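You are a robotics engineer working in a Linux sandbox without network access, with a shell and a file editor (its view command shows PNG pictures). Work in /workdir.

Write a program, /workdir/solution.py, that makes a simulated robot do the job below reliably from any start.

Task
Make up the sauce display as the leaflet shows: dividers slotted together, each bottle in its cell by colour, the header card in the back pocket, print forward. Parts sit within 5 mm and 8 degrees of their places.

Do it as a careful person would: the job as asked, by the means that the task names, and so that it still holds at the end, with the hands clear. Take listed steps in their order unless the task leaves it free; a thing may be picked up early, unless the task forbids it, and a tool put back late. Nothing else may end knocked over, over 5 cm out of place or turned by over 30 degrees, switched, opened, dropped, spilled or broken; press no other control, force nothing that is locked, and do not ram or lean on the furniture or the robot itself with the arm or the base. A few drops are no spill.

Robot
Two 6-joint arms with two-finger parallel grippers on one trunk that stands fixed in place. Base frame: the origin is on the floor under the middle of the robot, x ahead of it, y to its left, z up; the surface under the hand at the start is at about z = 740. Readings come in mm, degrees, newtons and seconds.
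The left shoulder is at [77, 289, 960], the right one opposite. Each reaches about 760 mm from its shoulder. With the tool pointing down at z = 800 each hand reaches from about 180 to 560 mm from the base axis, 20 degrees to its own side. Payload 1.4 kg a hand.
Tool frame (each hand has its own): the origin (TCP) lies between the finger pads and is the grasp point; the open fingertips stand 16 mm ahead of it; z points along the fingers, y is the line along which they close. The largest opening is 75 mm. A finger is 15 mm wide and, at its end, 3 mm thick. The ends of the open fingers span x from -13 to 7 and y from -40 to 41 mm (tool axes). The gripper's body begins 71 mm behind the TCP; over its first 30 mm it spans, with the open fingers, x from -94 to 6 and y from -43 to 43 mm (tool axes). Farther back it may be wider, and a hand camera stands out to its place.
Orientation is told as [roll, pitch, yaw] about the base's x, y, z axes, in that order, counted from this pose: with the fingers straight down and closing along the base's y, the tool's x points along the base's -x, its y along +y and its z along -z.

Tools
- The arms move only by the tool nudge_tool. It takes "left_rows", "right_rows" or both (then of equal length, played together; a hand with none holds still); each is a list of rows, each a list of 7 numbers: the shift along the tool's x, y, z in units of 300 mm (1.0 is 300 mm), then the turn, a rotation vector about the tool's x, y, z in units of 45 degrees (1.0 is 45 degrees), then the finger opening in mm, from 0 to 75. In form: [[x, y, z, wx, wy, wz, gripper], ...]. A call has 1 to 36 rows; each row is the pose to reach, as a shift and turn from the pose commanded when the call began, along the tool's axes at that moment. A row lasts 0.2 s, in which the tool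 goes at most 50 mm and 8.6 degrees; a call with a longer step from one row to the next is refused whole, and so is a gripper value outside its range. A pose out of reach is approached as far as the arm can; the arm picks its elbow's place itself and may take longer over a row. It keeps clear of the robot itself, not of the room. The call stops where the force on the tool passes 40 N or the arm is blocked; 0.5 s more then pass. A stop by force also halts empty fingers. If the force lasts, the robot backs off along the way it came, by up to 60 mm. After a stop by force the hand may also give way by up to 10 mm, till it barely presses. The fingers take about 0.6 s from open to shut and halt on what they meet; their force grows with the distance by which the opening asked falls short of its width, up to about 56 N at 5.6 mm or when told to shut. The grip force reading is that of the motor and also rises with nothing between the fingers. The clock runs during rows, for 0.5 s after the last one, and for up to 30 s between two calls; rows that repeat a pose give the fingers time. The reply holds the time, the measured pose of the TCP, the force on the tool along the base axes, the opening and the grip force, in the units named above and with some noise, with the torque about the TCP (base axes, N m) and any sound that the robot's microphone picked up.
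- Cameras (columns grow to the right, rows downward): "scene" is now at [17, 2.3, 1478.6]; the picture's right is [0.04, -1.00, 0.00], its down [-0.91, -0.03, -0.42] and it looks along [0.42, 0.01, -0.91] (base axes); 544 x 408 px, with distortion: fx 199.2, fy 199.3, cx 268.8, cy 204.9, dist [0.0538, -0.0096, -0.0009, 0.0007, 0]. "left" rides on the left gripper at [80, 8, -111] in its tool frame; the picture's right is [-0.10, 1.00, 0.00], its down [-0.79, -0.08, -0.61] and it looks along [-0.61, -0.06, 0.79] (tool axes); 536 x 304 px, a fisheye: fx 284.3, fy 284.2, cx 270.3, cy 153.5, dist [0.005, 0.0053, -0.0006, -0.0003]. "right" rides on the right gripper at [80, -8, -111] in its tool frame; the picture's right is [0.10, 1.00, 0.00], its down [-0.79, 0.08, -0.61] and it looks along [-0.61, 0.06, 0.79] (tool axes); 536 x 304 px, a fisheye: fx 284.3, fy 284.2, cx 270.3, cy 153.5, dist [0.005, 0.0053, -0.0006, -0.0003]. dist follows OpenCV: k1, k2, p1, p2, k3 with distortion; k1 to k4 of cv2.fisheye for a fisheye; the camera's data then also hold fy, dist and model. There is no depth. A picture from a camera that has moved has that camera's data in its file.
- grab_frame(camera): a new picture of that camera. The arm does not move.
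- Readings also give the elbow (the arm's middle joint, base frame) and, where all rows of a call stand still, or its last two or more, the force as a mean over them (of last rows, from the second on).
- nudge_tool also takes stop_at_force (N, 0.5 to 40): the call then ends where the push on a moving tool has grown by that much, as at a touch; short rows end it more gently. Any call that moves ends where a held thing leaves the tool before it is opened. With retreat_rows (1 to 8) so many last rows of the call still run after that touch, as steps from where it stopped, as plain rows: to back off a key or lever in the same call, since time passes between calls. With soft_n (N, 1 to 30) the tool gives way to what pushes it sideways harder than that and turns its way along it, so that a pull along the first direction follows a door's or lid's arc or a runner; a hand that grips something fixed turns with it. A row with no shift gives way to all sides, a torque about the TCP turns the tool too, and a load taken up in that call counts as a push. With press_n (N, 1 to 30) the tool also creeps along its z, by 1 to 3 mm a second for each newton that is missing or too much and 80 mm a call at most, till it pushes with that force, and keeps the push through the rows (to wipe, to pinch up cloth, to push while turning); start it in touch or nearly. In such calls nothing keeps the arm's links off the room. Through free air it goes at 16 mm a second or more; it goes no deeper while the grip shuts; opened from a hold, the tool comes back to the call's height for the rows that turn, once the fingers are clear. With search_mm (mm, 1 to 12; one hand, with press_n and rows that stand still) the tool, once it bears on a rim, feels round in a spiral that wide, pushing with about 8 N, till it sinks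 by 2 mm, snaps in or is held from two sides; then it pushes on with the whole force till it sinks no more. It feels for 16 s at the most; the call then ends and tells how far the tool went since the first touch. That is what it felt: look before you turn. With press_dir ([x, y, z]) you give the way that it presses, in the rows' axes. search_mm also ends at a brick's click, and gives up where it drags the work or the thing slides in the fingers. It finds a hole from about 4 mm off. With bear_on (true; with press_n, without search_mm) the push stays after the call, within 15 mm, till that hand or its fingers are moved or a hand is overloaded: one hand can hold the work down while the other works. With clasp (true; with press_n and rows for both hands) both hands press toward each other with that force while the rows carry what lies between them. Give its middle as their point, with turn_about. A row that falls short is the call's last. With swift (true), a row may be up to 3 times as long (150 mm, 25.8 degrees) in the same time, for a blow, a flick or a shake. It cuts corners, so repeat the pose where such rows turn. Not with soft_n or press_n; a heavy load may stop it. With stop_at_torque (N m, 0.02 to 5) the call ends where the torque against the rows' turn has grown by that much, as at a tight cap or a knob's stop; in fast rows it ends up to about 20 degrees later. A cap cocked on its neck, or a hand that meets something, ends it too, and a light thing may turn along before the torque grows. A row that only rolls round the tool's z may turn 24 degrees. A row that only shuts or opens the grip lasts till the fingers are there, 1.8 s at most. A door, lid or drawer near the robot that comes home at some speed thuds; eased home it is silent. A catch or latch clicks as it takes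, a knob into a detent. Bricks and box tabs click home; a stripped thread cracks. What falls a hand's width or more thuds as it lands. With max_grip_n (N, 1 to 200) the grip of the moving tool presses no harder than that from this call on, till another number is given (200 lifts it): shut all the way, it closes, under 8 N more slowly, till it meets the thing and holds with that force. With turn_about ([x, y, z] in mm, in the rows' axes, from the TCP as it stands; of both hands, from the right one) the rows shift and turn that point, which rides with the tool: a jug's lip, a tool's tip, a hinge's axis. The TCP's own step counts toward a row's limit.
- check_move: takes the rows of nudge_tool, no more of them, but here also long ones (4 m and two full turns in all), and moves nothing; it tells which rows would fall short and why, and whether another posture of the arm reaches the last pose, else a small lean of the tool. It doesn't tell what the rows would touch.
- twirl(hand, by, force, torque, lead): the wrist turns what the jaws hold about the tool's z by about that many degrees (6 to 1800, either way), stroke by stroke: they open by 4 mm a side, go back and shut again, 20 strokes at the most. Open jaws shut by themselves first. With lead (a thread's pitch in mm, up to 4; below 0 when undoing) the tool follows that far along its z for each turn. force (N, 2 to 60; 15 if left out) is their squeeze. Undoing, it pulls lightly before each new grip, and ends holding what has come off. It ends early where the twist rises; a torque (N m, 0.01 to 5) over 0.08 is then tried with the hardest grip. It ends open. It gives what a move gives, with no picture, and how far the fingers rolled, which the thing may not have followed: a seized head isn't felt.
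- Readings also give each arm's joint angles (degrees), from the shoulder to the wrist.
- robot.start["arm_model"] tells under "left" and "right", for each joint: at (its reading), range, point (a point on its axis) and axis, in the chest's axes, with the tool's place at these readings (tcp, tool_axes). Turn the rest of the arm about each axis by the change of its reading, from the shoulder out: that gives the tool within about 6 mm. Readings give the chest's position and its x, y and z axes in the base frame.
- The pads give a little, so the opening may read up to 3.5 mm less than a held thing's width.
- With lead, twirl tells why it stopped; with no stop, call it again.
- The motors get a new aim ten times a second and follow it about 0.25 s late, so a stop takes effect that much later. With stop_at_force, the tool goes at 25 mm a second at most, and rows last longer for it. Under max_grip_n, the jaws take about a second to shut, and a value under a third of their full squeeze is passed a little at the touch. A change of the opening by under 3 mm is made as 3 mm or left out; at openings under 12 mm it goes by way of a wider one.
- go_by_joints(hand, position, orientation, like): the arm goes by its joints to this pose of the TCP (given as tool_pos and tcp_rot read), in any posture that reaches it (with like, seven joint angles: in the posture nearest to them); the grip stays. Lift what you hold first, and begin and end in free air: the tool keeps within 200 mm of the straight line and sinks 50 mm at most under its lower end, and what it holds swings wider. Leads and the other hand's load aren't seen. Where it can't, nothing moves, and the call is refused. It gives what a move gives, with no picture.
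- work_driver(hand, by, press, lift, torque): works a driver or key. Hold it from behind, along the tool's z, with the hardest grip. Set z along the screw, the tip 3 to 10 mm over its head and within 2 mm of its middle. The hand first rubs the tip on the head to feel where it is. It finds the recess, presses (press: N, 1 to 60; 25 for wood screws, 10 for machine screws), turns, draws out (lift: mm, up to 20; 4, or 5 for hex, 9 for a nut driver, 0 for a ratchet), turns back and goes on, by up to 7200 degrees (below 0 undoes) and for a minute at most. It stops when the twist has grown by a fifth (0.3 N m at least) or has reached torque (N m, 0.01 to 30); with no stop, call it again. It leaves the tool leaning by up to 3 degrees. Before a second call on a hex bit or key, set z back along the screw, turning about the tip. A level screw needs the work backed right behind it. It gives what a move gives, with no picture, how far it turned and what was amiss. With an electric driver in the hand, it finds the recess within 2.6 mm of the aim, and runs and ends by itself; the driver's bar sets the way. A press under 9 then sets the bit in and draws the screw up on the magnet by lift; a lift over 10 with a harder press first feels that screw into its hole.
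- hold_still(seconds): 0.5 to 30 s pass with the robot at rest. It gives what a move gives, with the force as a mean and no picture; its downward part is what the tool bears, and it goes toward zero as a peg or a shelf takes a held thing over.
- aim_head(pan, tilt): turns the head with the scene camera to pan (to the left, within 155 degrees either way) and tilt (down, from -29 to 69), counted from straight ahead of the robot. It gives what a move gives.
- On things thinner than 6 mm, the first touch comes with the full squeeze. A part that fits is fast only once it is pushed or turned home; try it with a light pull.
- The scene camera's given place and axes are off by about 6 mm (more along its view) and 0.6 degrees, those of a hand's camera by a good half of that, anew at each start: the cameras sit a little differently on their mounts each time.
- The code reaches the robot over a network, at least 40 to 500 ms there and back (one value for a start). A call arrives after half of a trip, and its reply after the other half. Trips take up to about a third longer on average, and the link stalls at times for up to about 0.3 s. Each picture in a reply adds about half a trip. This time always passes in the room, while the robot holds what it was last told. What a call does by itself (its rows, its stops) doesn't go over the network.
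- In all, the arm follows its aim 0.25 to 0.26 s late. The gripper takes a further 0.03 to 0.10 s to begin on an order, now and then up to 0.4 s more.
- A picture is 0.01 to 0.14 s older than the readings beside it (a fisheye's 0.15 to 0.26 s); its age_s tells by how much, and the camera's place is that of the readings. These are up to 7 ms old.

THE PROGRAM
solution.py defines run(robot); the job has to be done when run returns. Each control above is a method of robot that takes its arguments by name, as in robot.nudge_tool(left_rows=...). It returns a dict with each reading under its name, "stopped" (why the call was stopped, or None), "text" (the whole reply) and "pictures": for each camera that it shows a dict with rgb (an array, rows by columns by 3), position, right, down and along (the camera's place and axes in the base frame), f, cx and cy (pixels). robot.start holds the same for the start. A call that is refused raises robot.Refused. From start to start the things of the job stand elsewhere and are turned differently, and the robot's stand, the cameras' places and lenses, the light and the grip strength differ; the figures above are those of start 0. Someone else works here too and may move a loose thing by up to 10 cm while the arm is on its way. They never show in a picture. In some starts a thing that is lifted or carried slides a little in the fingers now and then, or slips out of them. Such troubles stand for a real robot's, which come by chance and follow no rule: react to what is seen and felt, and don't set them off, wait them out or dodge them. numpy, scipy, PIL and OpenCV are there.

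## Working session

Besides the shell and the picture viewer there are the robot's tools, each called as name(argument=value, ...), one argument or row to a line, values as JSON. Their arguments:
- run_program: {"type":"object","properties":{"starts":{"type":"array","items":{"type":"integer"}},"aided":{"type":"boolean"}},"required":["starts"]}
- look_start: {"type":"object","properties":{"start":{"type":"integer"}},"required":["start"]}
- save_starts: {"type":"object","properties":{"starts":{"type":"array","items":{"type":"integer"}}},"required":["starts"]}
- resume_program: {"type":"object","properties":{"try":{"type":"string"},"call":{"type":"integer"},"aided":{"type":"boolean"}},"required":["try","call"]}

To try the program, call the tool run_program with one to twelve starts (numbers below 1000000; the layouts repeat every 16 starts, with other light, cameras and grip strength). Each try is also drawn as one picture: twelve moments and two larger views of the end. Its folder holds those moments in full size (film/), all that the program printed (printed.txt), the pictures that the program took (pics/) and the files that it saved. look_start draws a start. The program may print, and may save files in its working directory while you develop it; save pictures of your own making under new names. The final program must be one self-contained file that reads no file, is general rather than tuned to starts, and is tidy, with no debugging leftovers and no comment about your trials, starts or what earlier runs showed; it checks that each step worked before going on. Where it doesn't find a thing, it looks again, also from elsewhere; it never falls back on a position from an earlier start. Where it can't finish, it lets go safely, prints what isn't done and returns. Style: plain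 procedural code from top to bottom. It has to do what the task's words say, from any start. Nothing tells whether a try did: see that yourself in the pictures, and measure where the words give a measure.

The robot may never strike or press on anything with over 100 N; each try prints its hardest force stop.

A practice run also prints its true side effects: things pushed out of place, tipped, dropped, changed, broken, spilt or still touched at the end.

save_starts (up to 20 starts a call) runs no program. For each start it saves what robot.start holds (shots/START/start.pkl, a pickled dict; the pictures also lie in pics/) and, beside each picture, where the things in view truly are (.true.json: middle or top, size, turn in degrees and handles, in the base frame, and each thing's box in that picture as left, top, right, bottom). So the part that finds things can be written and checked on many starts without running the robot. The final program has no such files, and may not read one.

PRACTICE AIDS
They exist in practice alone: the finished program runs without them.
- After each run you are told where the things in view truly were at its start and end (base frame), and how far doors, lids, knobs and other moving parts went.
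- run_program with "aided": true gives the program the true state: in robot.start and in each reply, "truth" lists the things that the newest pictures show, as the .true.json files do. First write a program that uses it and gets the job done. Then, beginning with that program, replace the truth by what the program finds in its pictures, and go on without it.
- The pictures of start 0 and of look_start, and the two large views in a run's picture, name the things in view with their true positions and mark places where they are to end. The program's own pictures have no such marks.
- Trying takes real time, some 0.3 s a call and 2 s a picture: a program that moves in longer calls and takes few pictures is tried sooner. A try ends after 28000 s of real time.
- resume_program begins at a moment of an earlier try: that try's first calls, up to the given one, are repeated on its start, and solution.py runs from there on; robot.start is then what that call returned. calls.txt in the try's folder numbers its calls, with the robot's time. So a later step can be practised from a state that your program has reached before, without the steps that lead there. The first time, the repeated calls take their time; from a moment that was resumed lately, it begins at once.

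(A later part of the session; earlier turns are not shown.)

```bash
cd /workdir && cat src/i_job.py
```

```text
# ---------------------------------------------------------------- taking a part and setting it in

# Where to aim, across and along the part, from one try at setting it in to the next.
NUDGES = [(0, 0), (0, 0), (1.2, 1.8), (-1.2, -1.8), (-1.2, 1.8), (1.2, -1.8), (0, 3), (0, -3)]


def both_views(job, arm):
    return [look(job, arm), look(job, job.arms[OTHER[arm.hand]])]


def waiting_guesses(part):
    """Where a part may be that waits. A fallen bottle may rest with an end on something, and a stand leaves a board room to lean."""
    if is_lying(part):
        return [(pose, spread([3, 12, 12, 8, 4, 0.01], pose)) for pose in (part.pose, part.pose @ turn("y", -10))]
    if is_bottle(part):
        return [(part.pose, spread([12, 12, 0.7, 0.3, 0.3, 0.01]))]
    leaning = [part.pose @ turn("y", lean) for lean in (0, 3, -3, 6, -6)]
    return [(part.pose, spread([0.7, 4, 0.7, 0.3, 0.7, 0.3], part.pose))] + [(pose, spread([1.5, 6, 1, 0.5, 2, 0.7], pose)) for pose in leaning]


def sight_load(job, arm, views):
    """Measures how the part sits in the fingers, where it may have slid down. Gives by how much it has."""
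    part, tool = arm.load, tool_pose(job, arm)
    carry = lever(pivot_of(part) - tool[:3, 3])
    guesses = [(part.pose, [1.5, 0.7, 1.5, 0.5, 1.5, 0.5]), (part.pose, [5, 0.7, 5, 0.5, 5, 0.5])]
    guesses += [(shift(z=-slid) @ tool @ arm.first_grip, [4, 1, 4, 3, 4, 3]) for slid in (0, 7, 14, 21)]
    locate(job, views, part, [(pose, carry @ (spread(sigmas, tool) + tool_doubt(job, arm)) @ carry.T) for pose, sigmas in guesses])
    arm.grip = inv(tool) @ part.pose
    return inv(arm.grip)[2, 3] - inv(arm.first_grip)[2, 3]


def close_in(job, plan):
    """Brings the open fingers round the part, looking at it on the way."""
    arm, part = plan.arm, plan.part
    arm.opening = opening_for(part)
    travel(job, arm, joints_at(job, arm, grasp_pose(part, plan.hold, plan.angle, plan.skew) @ shift(z=-STAND_OFF)))
    for back in (34, 14, 6, 0):
        if back > 10:
            if not any(locate(job, [look(job, a)], part, waiting_guesses(part)) for a in (arm, job.arms[OTHER[arm.hand]])) and not part.confirmed:
                raise Trouble("the part is not where it was")
        ease(job, arm, grasp_pose(part, plan.hold, plan.angle, plan.skew) @ shift(z=-back))


def hand_over(job, plan, aid):
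    """Both hands bring the card near the tray, where the first can turn square to it. Then the second lets go."""
    near = new_part(plan.part.kind, shift(16, 0, 84) @ plan.seat)
    goals = [(plan.arm, near.pose @ plan.hold), (aid.arm, grasp_pose(near, aid.hold, 0, aid.skew))]
    for stages_left in (3, 2, 1):
        glide(job, [(arm, step_to(job, arm, goal) / stages_left) for arm, goal in goals], 12)
    set_fingers(job, plan.arm, 0, max_grip_n=FIRM_GRIP)
    set_fingers(job, aid.arm, HANDLING[near.kind].opening)
    ease(job, aid.arm, tool_pose(job, aid.arm) @ shift(z=-75))
    watch(job, aid.arm, plan)


def lift_out(job, arms, height):
    """Lifts a gripped part in stages. An arm that is held back also draws towards the robot, which
    wedges a board in its stand. So the aim leads away from the robot, and more so where the part sticks."""
    starts, risen, lead, aim = [arm.reading for arm in arms], 0, 3, 5
    for _ in range(8):
        aim = min(aim + height - risen, risen + 37)
        glide(job, [(arm, difference(arm.aim, shift(lead, 0, aim) @ start)) for arm, start in zip(arms, starts)], 12)
        before, risen = risen, min((arm.reading - start)[2, 3] for arm, start in zip(arms, starts))
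        if risen > height - 9:
            return
        lead += 4 * (risen < before + 8)
    glide(job, [(arm, difference(arm.aim, start)) for arm, start in zip(arms, starts)], 8)
    raise Trouble("the part binds where it stands")


def take(job, plan):
    """Grips the part, lifts it clear, and checks that it is held well."""
    arm, part, way = plan.arm, plan.part, HANDLING[plan.part.kind]
    plans = [plan, second_hand(job, plan)] if part.kind == "header card" else [plan]
    arms = [each.arm for each in plans]
    for each in plans:
        close_in(job, each)
    for each in plans:
        set_fingers(job, each.arm, 0, max_grip_n=way.grip)
        if not way.width - 2 < each.arm.gap < way.width + 5 + each.skew:
            raise Trouble("the fingers missed the part")
    part.origin, gripped = part.pose @ turn("z", plan.angle), tool_pose(job, arm)
    lift_out(job, arms, way.lift)
    off = difference(np.eye(4), inv(gripped) @ part.origin @ plan.hold)
    arm.grip = arm.first_grip = displaced(np.eye(4), off * (1, 0, 1, 0, 1, 0)) @ inv(plan.hold)
    arm.load, part.pose, part.settled, part.confirmed = part, tool_pose(job, arm) @ arm.grip, False, False
    if len(plans) > 1:
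        hand_over(job, *plans)
    if sight_load(job, arm, both_views(job, arm)) > way.slide:
        raise Trouble("the part has slid in the fingers")
    short = part.origin[2, 3] + way.lift - edge_points(solids_of([part]))[:, 2].min()
    if short > 8 and not is_bottle(part):
        rise_by(job, arm, short)


def show_load(job, arm, seat):
    """Holds the part in front of the tray, where the other hand's camera sees it past its shut fingers."""
    helper, around, options = job.arms[OTHER[arm.hand]], obstacles(job, arm), []
    for x, y, z in product((-112, -135), range(-80, 81, 20), (28, 42, 56)):
        part = new_part(arm.load.kind, shift(x, y - seat[1, 3], z) @ seat)
        tool = part.pose @ inv(arm.grip)
        seen = in_view(job, helper, tool_pose(job, helper), helper.gap, part, placed(gripper(arm.gap), tool))
        options.append((strain(job, arm, [tool], arm.gap, around) - 4 * seen, tool))
    cost, tool = min(options, key=lambda option: option[0])
    if cost < np.inf:
        travel(job, arm, joints_at(job, arm, tool))
        sight_load(job, arm, both_views(job, arm))


def sight_dividers(job, seat, views):
    """Measures the dividers near a seat, which have some play. A hand that still holds the long one keeps it in its place."""
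    long, *shorts = [part for part in job.parts if part.done and not is_bottle(part)]
    for arm in job.arms.values():
        if arm.load is long:
            sight_load(job, arm, views)
            straight = shift(y=long.pose[1, 3]) @ long.seat
            if norm(apply(long.pose, MOUTHS) - apply(straight, MOUTHS), axis=1).max() > 1.8:
                ease(job, arm, shift(z=-1) @ straight @ inv(arm.grip))
    if shorts:
        locate(job, views, long, [(long.seat, spread([0.8, 0.8, 0.1, 0.1, 0.8, 0.4], long.seat))])
    for part in shorts:
        if abs(part.seat[1, 3] - seat[1, 3]) < 0.75 * PITCH:
            swings = (difference(part.seat, part.pose)[5], 0, 7, -7, 14, -14)
            locate(job, views, part, [(part.seat @ turn("z", a), spread([0.8, 0.7, 0.1, 0.3, 0.8, 3], part.seat)) for a in swings])
    return long, shorts


def way_in(job, part, seat, views):
    """The level way from a seat to where the part has to enter: a short divider its slot, and a bottle its cell's middle."""
    if not in_tray(seat) or part.kind in ("long divider", "header card"):
        return np.zeros(3)
    long, shorts = sight_dividers(job, seat, views)
    if is_bottle(part):
        ways = np.vstack([np.eye(3)[:2], -np.eye(3)[:2]])
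        return cast(STATION + solids_of([long] + shorts), np.array([*seat[:2, 3], RIM - 2]), ways)[0] @ ways / 2
    return min(apply(long.pose, MOUTHS) - seat[:3, 3], key=norm).clip((-1.2, -3, 0), (1.2, 3, 0))


def lower(job, arm, seat, nudge):
    """Lowers the part in small steps until it is down or bears on something; True if it is in its seat.
    Each step steers it back to its course, but a board only until the tray guides it."""
    part, way, entry = arm.load, HANDLING[arm.load.kind], entry_height(arm.load.kind, seat)
    inside, looks, stops = min(entry, RIM - FLOOR) - 2, [entry + 14, np.inf], [-9] + [stop[0] for stop in way.course if stop[0]]
    goal, offset, stuck = tool_pose(job, arm), np.zeros(3), False
    for _ in range(45):
        if looks and part.pose[2, 3] - seat[2, 3] < looks[-1]:
            views = both_views(job, arm)
            sight_load(job, arm, views)
            offset = seat[:3, :2] @ nudge + way_in(job, part, seat, views)
            looks.pop()
        rise, start = part.pose[2, 3] - seat[2, 3], tool_pose(job, arm)
        if rise < 1.2 or stuck and arm.reading[2, 3] - arm.aim[2, 3] > way.yields + 5 * (3 < rise < inside - 20):
            break
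        astray = (over(arm, part.kind, seat, rise) - part.pose)[:2, 3] + offset[:2]
        aside = norm(astray)
        drop = min(rise + 1.5, 5.5 if rise > 36 or rise < 12 else 9)
        if entry + 1 < rise < entry + 9 and aside > 1.2:
            drop = 2
        if part.kind == "short divider" and way.guided < rise < 41 and abs(astray[1]) > 0.8:
            drop = 0.8
        if in_tray(seat) and rise - drop < stops[-1]:
            drop = rise - stops.pop()
        if rise < min(way.guided, inside) or stuck and rise < entry + 1:
            start = shift(z=start[2, 3] - goal[2, 3]) @ goal
        goal = shift(*offset * np.interp(rise, (inside - 30, inside - 6), (0, 1))) @ over(arm, part.kind, seat, rise - drop) @ inv(arm.grip)
        glide(job, [(arm, difference(reading_for(job, arm, start), reading_for(job, arm, goal)))], 8)
        stuck = drop >= 2 and part.pose[2, 3] - seat[2, 3] > rise - drop / 2
    if (4 if is_bottle(part) else -9) < part.pose[2, 3] - seat[2, 3] < inside - 20:
        sight_load(job, arm, both_views(job, arm))
    return part.pose[2, 3] - seat[2, 3] <= 4


def set_in(job, arm, seat):
    part, hover = arm.load, hovering(arm, arm.load.kind, seat)
    for nudge in NUDGES:
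        if norm((part.pose - seat)[:2, 3]) > 12 or part.pose[2, 3] > hover[2, 3] - HOVER:
            if not free_arms(job) and not is_bottle(part) and in_tray(seat):
                show_load(job, arm, seat)
            travel(job, arm, joints_at(job, arm, hover @ inv(arm.grip)))
        if lower(job, arm, seat, nudge):
            return
        rise_by(job, arm, hover[2, 3] + 10 - part.pose[2, 3])
    raise Trouble("the part does not go in")


def let_go(job, arm):
    part, arm.load = arm.load, None
    part.settled = True
    set_fingers(job, arm, HANDLING[part.kind].let_go)
    rise_by(job, arm, 40)


def seated_doubt(seat):
    return spread([2, 2, 1, 1.5, 1.5, 1], seat)


def is_seated(job, part, seat):
    """After mishaps, less is asked: at last no more than the task does."""
    middle = shift(z=HEIGHTS[part.kind] / 2)
    off = difference(seat @ middle, part.pose @ middle)
    return norm(off[:2]) < (3.4 + 0.4 * job.mishaps if in_tray(seat) else 12) and off[2] < 4 and norm(off[3:5]) < 7


def deliver(job, plan):
    """Sets the held part in and checks it. The long divider can't stand alone, so its hand stays until a short one crosses it."""
    arm, helper, part = plan.arm, job.arms[OTHER[plan.arm.hand]], plan.part
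    set_in(job, arm, plan.seat)
    if part.kind != "long divider":
        let_go(job, arm)
    if helper.load and part.kind == "short divider":
        let_go(job, helper)
    guesses = [(part.pose, seated_doubt(plan.seat))]
    if not (locate(job, both_views(job, arm), part, guesses) and is_seated(job, part, plan.seat)):
        look_round(job, part, guesses)
    if not is_seated(job, part, plan.seat):
        raise Trouble("the part does not stand in its place")


def carry_out(job, plan):
    job.plan, helper = plan, job.arms[OTHER[plan.arm.hand]]
    if not helper.load:
        watch(job, helper, plan)
    take(job, plan)
    deliver(job, plan)


def seek_bottle(job, colour):
    """Looks for a bottle that is missing and may have fallen over: from the head, and then from near by."""
    park(job)
    for picture in head_pictures(job):
        camera = place_scene_camera(job, picture)
        finds = [find for fallen in (False, True) if camera is not None for find in find_bottles(job, picture, camera, {colour: 1}, fallen)]
        for i, part in enumerate(finds):
            if look_round(job, part, [guess for find in finds[i:] for guess in waiting_guesses(find)]):
                job.parts.append(new_part(FALLEN[colour] if is_lying(part) else colour, part.pose))
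                return
        park(job)


def waiting(job, kind):
    """The parts of this kind that are still to go in; those that sit badly in the tray come first."""
    parts = [part for part in job.parts if part.kind == kind and part.settled and not part.done]
    return [part for part in parts if in_tray(part.pose)] or parts


def put(job, kind, seat):
    """Sets a part of this kind in its seat. Before that, bottles that are in the way are set aside,
    and a fallen one is stood up when no other is left."""
    for errands in range(8):
        if len(free_arms(job)) == 2:
            survey(job)
        if kind in FALLEN and not waiting(job, kind) + waiting(job, FALLEN[kind]):
            seek_bottle(job, kind)
        parts = waiting(job, kind) or waiting(job, FALLEN.get(kind))
        if not parts:
            raise Trouble("no such part is to be seen")
        goal = seat if parts[0].kind == kind else righting_seat(job, parts[0])
        plan = choose(job, parts, goal)
        clearing = errands < 4 and plan.cost > GOOD_ENOUGH and clearing_plan(job, parts, goal, plan.cost)
        if not clearing and plan.cost == np.inf:
            break
        carry_out(job, clearing or plan)
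        if goal is seat and not clearing:
            return
    job.elbow_room = max(job.elbow_room - 15, 0)
    raise Trouble("the part is not within reach")


# ---------------------------------------------------------------- after a mishap

def put_back(job, arm):
    set_in(job, arm, arm.load.origin)
    let_go(job, arm)


def check_hands(job):
    """Finds out which hands still hold something. The others are opened and lifted clear."""
    for arm in job.arms.values():
        if arm.load and arm.gap < HANDLING[arm.load.kind].width / 3:
            arm.load = None
        if arm.load:
            set_fingers(job, arm, 0, max_grip_n=FIRM_GRIP)
    for arm in free_arms(job):
        if arm.opening == 0 or tool_pose(job, arm)[2, 3] < 200:
            set_fingers(job, arm, max(arm.opening, min(arm.gap + 15, 62)))
            rise_by(job, arm, 35)


def free_hands(job):
    """Puts a part that is still held back where it came from. The header card stays in the hand,
    as one hand does not reach its stand."""
    check_hands(job)
    for arm in job.arms.values():
        if arm.load and not arm.load.done and arm.load.kind != "header card":
            put_back(job, arm)


def take_stock(job):
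    """Finds out where the part that was last handled has got to. True if it has dropped into its seat."""
    part, seat = job.plan.part, job.plan.seat
    if not part.settled and norm((part.pose - seat)[:2, 3]) < 30 and look_round(job, part, [(seat, seated_doubt(seat))]):
        part.settled = True
        return in_tray(seat) and is_seated(job, part, seat)
    if not is_bottle(part) and not part.done:
        part.pose = part.pose if part.settled else part.origin
        part.settled = part.confirmed = look_round(job, part, waiting_guesses(part))
    elif is_bottle(part) and not (part.settled and in_tray(part.pose)):
        job.parts, job.plan = all_but(job, part), None
        seek_bottle(job, part.kind.split()[-1])
    return False


# ---------------------------------------------------------------- the job

def leaflet_steps():
    """What goes where, in the leaflet's order."""
    steps = [("long divider", 0, 0)] + [("short divider", 0, SLOTS[i]) for i in (0, 3, 1, 2)]
    steps += [(LEAFLET_ROW[i], x, (2 - i) * PITCH) for x in (PITCH / 2, -PITCH / 2) for i in (2, 1, 3, 0, 4)]
    return steps + [("header card", POCKET_X, 0)]


def seat_of(job, kind, x, y):
    """The place of a part in the tray. The slots go with the long divider, counted from the end that isn't held."""
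    if kind == "short divider":
        return shift(x, y * job.lead + job.parts[0].pose[1, 3], FLOOR) @ turn("z", 90)
    return shift(x, y, FLOOR)


def do_step(job, kind, x, y):
    job.plan = None
    for job.mishaps in range(6):
        try:
            if job.mishaps:
                free_hands(job)
            if job.plan and job.plan.arm.load is job.plan.part:
                watch(job, job.arms[OTHER[job.plan.arm.hand]], job.plan)
                deliver(job, job.plan)
            elif not (job.plan and take_stock(job)):
                put(job, kind, seat_of(job, kind, x, y))
            job.plan.part.done, job.plan.part.seat = True, job.plan.seat
            if kind == "long divider":
                job.lead = SIDE[job.plan.arm.hand]
            return
        except Trouble as trouble:
            print(f"{kind}: {trouble}")
    raise Trouble("too many mishaps")


def new_job(robot):
    parts = [new_part("long divider", LONG_STAND), new_part("header card", CARD_STAND)]
    parts += [new_part("short divider", pose) for pose in SHORT_STANDS]
    arms = {hand: new_arm(hand, robot.start["pictures"][hand]) for hand in SIDE}
    return SimpleNamespace(robot=robot, base=np.eye(4), arms=arms, parts=parts, elbow_room=50, dice=np.random.default_rng(0))


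def set_up(job):
    take_readings(job, job.robot.start)
    for arm in job.arms.values():
        arm.aim = arm.reading
        follow(job, arm, [arm.joints, joints_for(arm.hand, shift(z=max(0, 1010 - arm.reading[2, 3])) @ arm.reading), parked(arm)])
    find_station(job)
    survey(job)
    for arm in job.arms.values():
        calibrate(job, arm)


def withdraw(job):
    """Sets down whatever a hand still holds, and parks the arms."""
    for arm in sorted(job.arms.values(), key=lambda arm: bool(arm.load and arm.load.done)):
        try:
            if arm.load and not arm.load.done:
                put_back(job, arm)
        except Trouble:
            lower(job, arm, shift(z=-arm.load.pose[2, 3]) @ arm.load.pose, NUDGES[0])
        if arm.load:
            let_go(job, arm)
        travel(job, arm, parked(arm))


def run(robot):
    job, steps = new_job(robot), leaflet_steps()
    try:
        set_up(job)
        while steps:
            do_step(job, *steps[0])
            steps.pop(0)
    except Trouble as trouble:
        print(f"Stopped: {trouble}. Not in the tray: {', '.join(kind for kind, _, _ in steps)}")
    try:
        if steps:
            check_hands(job)
        withdraw(job)
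    except Trouble as trouble:
        print(f"The hands are not clear: {trouble}")
```

```bash
cd /workdir && cat src/a_base.py src/b_model.py src/c_vision.py
```

```text
"""Make up the sauce display: dividers, two rows of bottles, header card.

All poses are 4x4 matrices in the bench frame: its origin is on the bench top under
the middle of the tray, x points to the tray's back, y to its left, z up (mm, degrees).
The pictures are matched against a model of the work station. That tells where the
hands truly are and how a part sits in the fingers.
"""
from functools import cache
from itertools import product
from types import SimpleNamespace

import cv2
import numpy as np
from scipy.ndimage import gaussian_filter1d
from scipy.spatial.distance import cdist
from scipy.spatial.transform import Rotation

SIDE = {"left": 1, "right": -1}
OTHER = {"left": "right", "right": "left"}
BENCH_Z = 740.0
PITCH = 47.4                    # from cell to cell
FLOOR, RIM, POCKET_RIM = 9.5, 57.5, 69.5
POCKET_X = 51.2
STAND_FLOOR = 6.0
DIVIDER_H, CARD_H, BOTTLE_H = 68.0, 185.0, 112.0
LEAFLET_ROW = ("red", "green", "yellow", "green", "red")


class Trouble(Exception):
    """A step did not work out."""


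# ---------------------------------------------------------------- poses

def shift(x=0.0, y=0.0, z=0.0):
    pose = np.eye(4)
    pose[:3, 3] = x, y, z
    return pose


def turn(axis, angle):
    cos, sin = np.cos(np.radians(angle)), np.sin(np.radians(angle))
    i, j = {"x": (1, 2), "y": (2, 0), "z": (0, 1)}[axis]
    pose = np.eye(4)
    pose[i, i], pose[i, j], pose[j, i], pose[j, j] = cos, -sin, sin, cos
    return pose


DOWN = np.diag([-1.0, 1.0, -1.0, 1.0])
inv = np.linalg.inv
norm = np.linalg.norm


def pointing(azimuth, tilt):
    """Fingers closing level, leaning from straight down by tilt towards the azimuth."""
    return turn("z", azimuth) @ turn("y", -tilt) @ DOWN


def apply(pose, points):
    return np.asarray(points, float) @ pose[:3, :3].T + pose[:3, 3]


def displaced(pose, step):
    """The pose shifted by step[:3] and turned about its own origin by step[3:], in outer axes."""
    out = pose.copy()
    out[:3, :3] = Rotation.from_rotvec(step[3:], degrees=True).as_matrix() @ pose[:3, :3]
    out[:3, 3] += step[:3]
    return out


def motion(step, pivot):
    """The rigid motion that displaces things by a step about the pivot."""
    return displaced(shift(*pivot), step) @ shift(*-pivot)


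def difference(start, end):
    """The step that displaces start to end."""
    spin = Rotation.from_matrix(end[:3, :3] @ start[:3, :3].T).as_rotvec(degrees=True)
    return np.r_[end[:3, 3] - start[:3, 3], spin]


def lever(arm):
    """Carries a small step over to a point that lies at arm from the step's origin."""
    out = np.eye(6)
    out[:3, 3:] = np.radians(np.cross(np.eye(3), arm)).T
    return out


def spread(sigmas, pose=np.eye(4)):
    """Covariance of a step, from its standard deviations along the axes of a pose."""
    axes = np.kron(np.eye(2), pose[:3, :3])
    return axes @ np.diag(np.square(sigmas)) @ axes.T


# ---------------------------------------------------------------- shapes of things

PAINTS = {                      # colour of a face that looks up, and of one that looks sideways
    "bench": ((20, 75, 135), (20, 75, 135)),
    "board": ((205, 150, 80), (135, 88, 38)),
    "tray floor": ((185, 135, 68), (135, 88, 38)),
    "wood": ((165, 128, 58), (112, 86, 38)),
    "steel": ((66, 72, 70), (36, 42, 46)),
    "finger": ((38, 38, 36), (38, 38, 36)),
    "red": ((205, 45, 38), (150, 23, 21)),
    "green": ((95, 150, 38), (58, 107, 23)),
    "yellow": ((230, 175, 40), (185, 130, 20)),
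    "backdrop": ((130, 130, 130), (130, 130, 130)),
    "unknown": ((np.nan,) * 3, (np.nan,) * 3),
}
PRINT = (115, 15, 22)


def loft(low, high, paint, printed=(), gap=5.0):
    """A convex solid between two rings of corners, with sample points along its edges."""
    low, high = np.array(low, float), np.array(high, float)
    low2, high2 = np.roll(low, -1, 0), np.roll(high, -1, 0)
    middle = (low + high).mean(0) / 2
    lids = [np.cross(ring[1] - ring[0], ring[2] - ring[0]) for ring in (low, high)]
    normals = np.vstack([np.cross(high2 - low, high - low2), lids])
    spots = np.vstack([(low + low2 + high + high2) / 4, low[0], high[0]])
    normals *= (np.sign(((spots - middle) * normals).sum(1)) / norm(normals, axis=1))[:, None]
    colours = np.where(normals[:, 2:] > 0.7, *np.array(PAINTS[paint], float))
    colours[list(printed)] = PRINT
    starts, runs = np.vstack([low, high, low]), np.vstack([low2 - low, high2 - high, high - low])
    lengths = norm(runs, axis=1)
    counts = (lengths / gap + 0.7).astype(int) * (paint not in ("bench", "unknown"))
    edge = np.repeat(np.arange(len(counts)), counts)
    along = (np.arange(len(edge)) - (np.cumsum(counts) - counts)[edge] + 0.5) / counts[edge]
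    return dict(normals=normals, offsets=(spots * normals).sum(1), colours=colours, middle=middle,
                radius=norm(np.vstack([low, high]) - middle, axis=1).max(),
                points=starts[edge] + runs[edge] * along[:, None], tangents=runs[edge] / lengths[edge, None])


def oblong(xs, ys, z):
    (x0, x1), (y0, y1) = sorted(xs), sorted(ys)
    return [(x0, y0, z), (x0, y1, z), (x1, y1, z), (x1, y0, z)]


def block(xs, ys, zs, paint, printed=()):
    """Its faces are numbered: 0 front, 1 left, 2 back, 3 right."""
    return loft(oblong(xs, ys, zs[0]), oblong(xs, ys, zs[1]), paint, printed)


def bottle(colour, corners=28):
    """A bottle that stands on z = 0."""
    angles = np.arange(corners) * 2 * np.pi / corners
    rings = [np.c_[r * np.cos(angles), r * np.sin(angles), np.full(corners, z)] for r, z in BOTTLE_PROFILE]
    return [loft(rings[i], rings[i + 1], colour, gap=3.0) for i in (0, 1, 2, 4)]


def lying(heading):
    """The pose of a bottle that lies with its shoulder over the origin and its cap towards the heading."""
    return shift(z=BOTTLE_PROFILE[0][0]) @ turn("z", heading) @ turn("y", 90) @ shift(z=-75)


def placed(solids, pose):
    axes, out = pose[:3, :3], []
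    for solid in solids:
        normals = solid["normals"] @ axes.T
        out.append(dict(solid, normals=normals, offsets=solid["offsets"] + normals @ pose[:3, 3],
                        middle=apply(pose, solid["middle"]), points=apply(pose, solid["points"]),
                        tangents=solid["tangents"] @ axes.T))
    return out


def edge_points(solids):
    return np.vstack([solid["points"] for solid in solids])


def stand(half_length, height, foot):
    """A wooden stand that holds a board along its y."""
    rails = [block((s * 2.3, s * 12), (-half_length, half_length), (6, height), "wood") for s in (-1, 1)]
    return rails + [block((-14, 14), (-foot, foot), (0, 5.8), "wood")]


def slotted(half_length, slots, from_top):
    """A divider along its y, standing on z = 0."""
    heights = (33.0, 62.5, DIVIDER_H) if from_top else (35.0, 5.5, 0.0)
    solid_part = (0, heights[0]) if from_top else (heights[0], DIVIDER_H)
    out = [block((-1.5, 1.5), (-half_length, half_length), solid_part, "board")]
    for a, b in zip([None] + slots, slots + [None]):
        rings = [oblong((-1.5, 1.5), (-half_length if a is None else a + w, half_length if b is None else b - w), z)
                 for w, z in zip((2.2, 2.2, 5.2), heights)]
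        out += [loft(rings[0], rings[1], "board"), loft(rings[1], rings[2], "board")]
    return out


SLOTS = [PITCH * k for k in (-1.5, -0.5, 0.5, 1.5)]
MOUTHS = [(0, y, DIVIDER_H - 3) for y in SLOTS]
LONG_STAND, CARD_STAND = shift(-130, 0, STAND_FLOOR), shift(125, 0, STAND_FLOOR)
SHORT_STANDS = [shift(95, y, STAND_FLOOR) @ turn("z", 90) for y in (-250, -195, 195, 250)]
BENCH = [block((-190, 440), (-650, 650), (-30, 0), "bench")]
LEAFLET = [loft(oblong((165, 440), (40, 650), 0), oblong((270, 440), (40, 650), 400), "unknown")]
STATION = [block((-49, -46), (-117.2, 117.2), (6, RIM), "board", [0]),
           block((46, 49), (-117.2, 117.2), (6, RIM), "board"),
           block((53.5, 56.5), (-117.2, 117.2), (6, POCKET_RIM), "board"),
           block((-49, 56), (117.2, 120.2), (6, RIM), "board", [0, 1]),
           block((-49, 56), (-120.2, -117.2), (6, RIM), "board", [0, 3]),
           block((-46, 46), (-117.2, 117.2), (6, FLOOR - 0.1), "tray floor"),
           block((-57.5, 64.7), (-142.7, 142.7), (0, 6), "steel"),
           block((-57.5, 64.7), (120.2, 128.3), (6, 20.3), "steel"),
           block((-57.5, 64.7), (-128.3, -120.2), (6, 20.3), "steel")]
STATION += placed(stand(80, 21.2, 94), shift(-130)) + placed(stand(90, 54.3, 104), shift(125))
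for place in SHORT_STANDS:
    STATION += placed(stand(35, 21.2, 49), shift(z=-STAND_FLOOR) @ place)

BOTTLE_PROFILE = [(20.5, 0), (20.5, 69.8), (10.5, 88.9), (10.5, 93.6), (12.35, 93.6), (12.35, 111.4)]
SHAPES = {"long divider": slotted(116, SLOTS, True), "short divider": slotted(45, [0.0], False),
          "header card": [block((-1.5, 1.5), (-115.5, 115.5), (0, CARD_H), "board", [0])]}
FALLEN = {colour: "fallen " + colour for colour in LEAFLET_ROW}
BOTTLES = {kind: bottle(colour) for colour in LEAFLET_ROW for kind in (colour, FALLEN[colour])}
SHAPES.update(BOTTLES)
HEIGHTS = {"long divider": DIVIDER_H, "short divider": DIVIDER_H, "header card": CARD_H, **dict.fromkeys(BOTTLES, BOTTLE_H)}

# One finger, level by level: z, x towards the camera, x away from it, inner y, outer y.
FINGER = [(16, 6.8, -3.7, 0.1, 2.7), (7, 6.9, -11.9, 0, 4.2), (-11, 7, -29.2, 1, 7.4), (-50, 7.1, -61.9, 3.2, 23.5)]


def gripper(opening, paint="finger", margin=0.0):
    """The fingers in the tool frame, and the body behind them."""
    out = [block((-95, 10), (-opening / 2 - 30, opening / 2 + 30), (-100, -47), "unknown"),
           block((-95, 10), (-60, 60), (-190, -66), "unknown")]
    for s in (-1, 1):
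        rings = [oblong((near + margin, far - margin), (s * (opening / 2 + a - margin), s * (opening / 2 + b + margin)), z + margin)
                 for z, near, far, a, b in FINGER]
        out += [loft(a, b, paint, gap=2.0) for a, b in zip(rings, rings[1:])]
    return out


# ---------------------------------------------------------------- matching pictures with the model

FAR = 1e4                       # the depth of a ray that meets nothing


def distort(picture, x, y):
    k1, k2, p1, p2, k3 = picture["dist"]
    r2 = x * x + y * y
    gain = 1 + r2 * (k1 + r2 * (k2 + r2 * k3))
    return x * gain + 2 * p1 * x * y + p2 * (r2 + 2 * x * x), y * gain + p1 * (r2 + 2 * y * y) + 2 * p2 * x * y


def fisheye_gain(picture, angle):
    return 1 + sum(k * angle ** (2 * i + 2) for i, k in enumerate(picture["dist"]))


def project(picture, camera, points):
    """Pixels of bench points; far outside the picture for those that the lens can't see."""
    x, y, z = np.moveaxis((points - camera[:3, 3]) @ camera[:3, :3], -1, 0)
    radius = np.hypot(x, y) + 1e-9
    angle = np.arctan2(radius, z)
    if picture["model"] == "fisheye":
        scale = angle * fisheye_gain(picture, angle) / radius
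        x, y = x * scale, y * scale
    else:
        x, y = distort(picture, x / np.maximum(z, 1), y / np.maximum(z, 1))
    pixels = np.stack([picture["f"] * x + picture["cx"], picture["fy"] * y + picture["cy"]], -1)
    return np.where(angle[..., None] < 1.1, pixels, -1000.0)


def rays(picture, camera, pixels):
    u, v = (pixels[..., 0] - picture["cx"]) / picture["f"], (pixels[..., 1] - picture["cy"]) / picture["fy"]
    if picture["model"] == "fisheye":
        angle = radius = np.hypot(u, v) + 1e-9
        for _ in range(3):
            angle = radius / fisheye_gain(picture, angle)
        ways = np.stack([u * np.sin(angle) / radius, v * np.sin(angle) / radius, np.cos(angle)], -1)
    else:
        x, y = u, v
        for _ in range(6):
            xd, yd = distort(picture, x, y)
            x, y = x + u - xd, y + v - yd
        ways = np.stack([x, y, np.ones_like(x)], -1)
    return (ways / norm(ways, axis=-1, keepdims=True)) @ camera[:3, :3].T


def in_picture(picture, pixels, border=3):
    height, width = picture["rgb"].shape[:2]
    return ((pixels > border) & (pixels < np.array([width, height]) - 1 - border)).all(-1)


def cast(solids, eye, ways):
    """Distance to, and colour of, the first solid along each ray."""
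    shape, ways = ways.shape[:-1], ways.reshape(-1, 3)
    depth, colour = np.full(len(ways), FAR), np.full((len(ways), 3), np.nan)
    for solid in solids:
        to = solid["middle"] - eye
        room = to @ to - solid["radius"] ** 2
        near = np.flatnonzero(ways @ to > np.sqrt(room)) if room > 0 else np.arange(len(ways))
        if not len(near):
            continue
        slope = solid["normals"] @ ways[near].T + 1e-12
        reach = (solid["offsets"] - solid["normals"] @ eye)[:, None] / slope
        entries = np.where(slope < 0, reach, -1e9)
        entry = entries.max(0)
        hit = (entry > 0) & (entry < np.where(slope > 0, reach, 1e9).min(0)) & (entry < depth[near])
        depth[near[hit]] = entry[hit]
        colour[near[hit]] = solid["colours"][entries[:, hit].argmax(0)]
    return depth.reshape(shape), colour.reshape(*shape, 3)


def in_sight(solids, camera, points, slack=1.0):
    ways = points - camera[:3, 3]
    distance = norm(ways, axis=-1)
    return cast(solids, camera[:3, 3], ways / distance[..., None])[0] > distance - slack


def pixel_flow(picture, camera, points, pivot):
    """How the pixels of points move with each part of a small step about the pivot."""
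    moves = [np.broadcast_to(e, points.shape) for e in np.eye(3)] + [np.radians(np.cross(e, points - pivot)) for e in np.eye(3)]
    pixels = project(picture, camera, points)
    return np.stack([(project(picture, camera, points + 0.01 * m) - pixels) * 100 for m in moves], -1).clip(-200, 200)


def hues(rgb):
    """How blue, how red and how warm each pixel is, from 0 to 1."""
    r, g, b = np.moveaxis(rgb.astype(np.float32), -1, 0)
    return np.stack([((b - r) / (b + r + 25) - 0.15) * 5, ((r - g) / (r + g + 15) - 0.35) * 6,
                     ((r - b) / (r + b + 25) - 0.15) * 5], -1).clip(0, 1)


def fit_areas(picture, camera, others, body, pivot, cover, blurs=(6, 6, 4, 4, 2.5, 2.5, 1.5, 1.5), cell=4):
    """Rough fit: the step about the pivot that lays the body's blurred colour areas over the picture's."""
    height, width = (n // cell for n in picture["rgb"].shape[:2])
    seen = cv2.resize(hues(picture["rgb"]), (width, height), interpolation=cv2.INTER_AREA)
    ways = rays(picture, camera, np.dstack(np.meshgrid(np.arange(width), np.arange(height))) * cell + (cell - 1) / 2)
    behind, backdrop = cast(others, camera[:3, 3], ways)
    step, prior = np.zeros(6), inv(cover)
    for blur in blurs:
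        depth, colour = cast(placed(body, motion(step, pivot)), camera[:3, 3], ways)
        mine = depth < behind
        colour = np.where(mine[..., None], colour, backdrop)
        known = np.isfinite(colour[..., 0]).astype(np.float32)
        weight = cv2.GaussianBlur(known, (0, 0), blur)[..., None] + 1e-3
        model, real = (cv2.GaussianBlur(a * known[..., None], (0, 0), blur) / weight for a in (hues(np.nan_to_num(colour)), seen))
        slope = np.stack(np.gradient((model + real) / 2, cell, axis=(1, 0)), -1)
        use = mine & (known > 0) & (np.abs(slope).sum((2, 3)) > 0.002)
        flow = pixel_flow(picture, camera, camera[:3, 3] + ways[use] * depth[use, None], pivot + step[:3])
        jacobian, miss = (slope[use] @ flow).reshape(-1, 6), (model - real)[use].ravel()
        weighted = jacobian.T / (1 + (miss / 0.5) ** 2) / (0.4 * blur) ** 2
        step += np.linalg.solve(weighted @ jacobian + prior, weighted @ miss - prior @ step)
    return step


def match_edges(picture, camera, solids, points, tangents, reach, any_colour):
    """For each edge point in sight: its index, its normal in the picture, and the likeness of the
    model's colour profile to the picture's at half-pixel steps along that normal. With any_colour, a
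    profile of the right shape counts too, as for a glossy bottle or a board in front of the leaflet."""
    pixels = project(picture, camera, points)
    index = np.flatnonzero(in_picture(picture, pixels))
    index = index[in_sight(solids, camera, points[index], 0.7)]
    along = project(picture, camera, points[index] + 0.1 * tangents[index]) - pixels[index]
    along /= norm(along, axis=1, keepdims=True) + 1e-12
    across = along[:, ::-1] * (-1, 1)

    def profile(offsets):
        depth, colour = cast(solids, camera[:3, 3], rays(picture, camera, pixels[index, None] + across[:, None] * offsets[:, None]))
        return np.where(depth[..., None] < FAR, colour, PAINTS["backdrop"][0] if any_colour else np.nan)

    keep = np.abs(np.diff(profile(np.array([-0.12, 0.12])), axis=1)).sum((1, 2)) > 30
    index, along, across = index[keep], along[keep], across[keep]
    model = profile(np.arange(-4.75, 5, 0.5))
    keep = np.isfinite(model).all((1, 2))
    index, along, across = index[keep], along[keep], across[keep]
    if not len(index):
        return index, across, np.zeros((0, 4 * reach + 1))
    model = np.diff(gaussian_filter1d(model[keep], 1.5, axis=1, mode="nearest"), axis=1)[:, 2:-2]
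    offsets = np.arange(-3.75 - reach, 4 + reach, 0.5)
    line = pixels[index, None] + across[:, None] * offsets[:, None]
    image = picture["rgb"].astype(np.float32)
    real = sum(cv2.remap(image, (line + a * along[:, None]).astype(np.float32), None, cv2.INTER_LINEAR,
                         borderMode=cv2.BORDER_REPLICATE) for a in (-1.5, 0, 1.5)) / 3
    real = np.lib.stride_tricks.sliding_window_view(np.diff(real, axis=1), model.shape[1], axis=1)
    likeness = np.einsum("ntc,nsct->ns", model, real)
    if any_colour:
        main = model[np.arange(len(model)), norm(model, axis=2).argmax(1)]
        shape = np.einsum("ntc,nc->nt", model, main) / (norm(main, axis=1, keepdims=True) + 1e-6)
        likeness = np.maximum(likeness, 0.85 * norm(np.einsum("nt,nsct->nsc", shape, real), axis=2))
    return index, across, likeness / np.sqrt(((model ** 2).sum((1, 2))[:, None] + 1) * ((real ** 2).sum((2, 3)) + 60))


def best_offsets(likeness, reach):
    """Offset in pixels and height of each line's best match, near ones first."""
    offsets = np.arange(-reach, reach + 0.1, 0.5)
    best = (likeness - 0.15 * (offsets / reach) ** 2).argmax(1).clip(1, len(offsets) - 2)
    a, b, c = (likeness[np.arange(len(best)), best + k] for k in (-1, 0, 1))
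    return offsets[best] + ((a - c) / (2 * np.minimum(a - 2 * b + c, -1e-6))).clip(-1, 1) / 2, b


def fit_edges(picture, camera, others, body, pivot, cover, step=np.zeros(6), reaches=(5, 3, 2), any_colour=False):
    """Fine fit: the body's step about the pivot, the information that the picture holds about it,
    how many edge points should be in sight, and the share of them that were found."""
    prior = inv(cover)
    for reach in reaches:
        solids = placed(body, motion(step, pivot))
        points, tangents = edge_points(solids), np.vstack([solid["tangents"] for solid in solids])
        index, across, likeness = match_edges(picture, camera, others + solids, points, tangents, reach, any_colour)
        offsets, height = best_offsets(likeness, reach)
        jacobian = np.einsum("na,nab->nb", across, pixel_flow(picture, camera, points[index], pivot + step[:3]))
        more = np.zeros(6)
        for scale in np.geomspace(reach / 1.5, max(0.6, reach / 6), 6):
            weight = ((height - 0.5) * 3).clip(0, 1) / (1 + ((offsets - jacobian @ more) / scale) ** 2) ** 2
            weighted = jacobian.T * weight / (2 * scale) ** 2
            more = np.linalg.solve(weighted @ jacobian + prior, weighted @ offsets - prior @ step)
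        step = step + more
    found = (height > 0.6) & (np.abs(offsets - jacobian @ more) < 1)
    return SimpleNamespace(step=step, info=weighted @ jacobian, count=len(index), share=found.sum() / max(len(index), 1))


def fit(picture, camera, others, body, pivot, cover, enough, any_colour=False):
    """The fine fit; if it finds too small a share of the edges, once more after a rough fit."""
    best = fit_edges(picture, camera, others, body, pivot, cover, any_colour=any_colour)
    if best.share < enough and best.count:
        step = fit_areas(picture, camera, others, body, pivot, cover)
        best = max(best, fit_edges(picture, camera, others, body, pivot, cover, step, (8, 5, 3, 2), any_colour), key=lambda f: f.share)
    return best


def given_camera(picture):
    """The camera's pose in the base frame, as the robot reads it."""
    pose = shift(*picture["position"])
    pose[:3, :3] = Rotation.from_matrix(np.array([picture["right"], picture["down"], picture["along"]]).T).as_matrix()
    return pose
```

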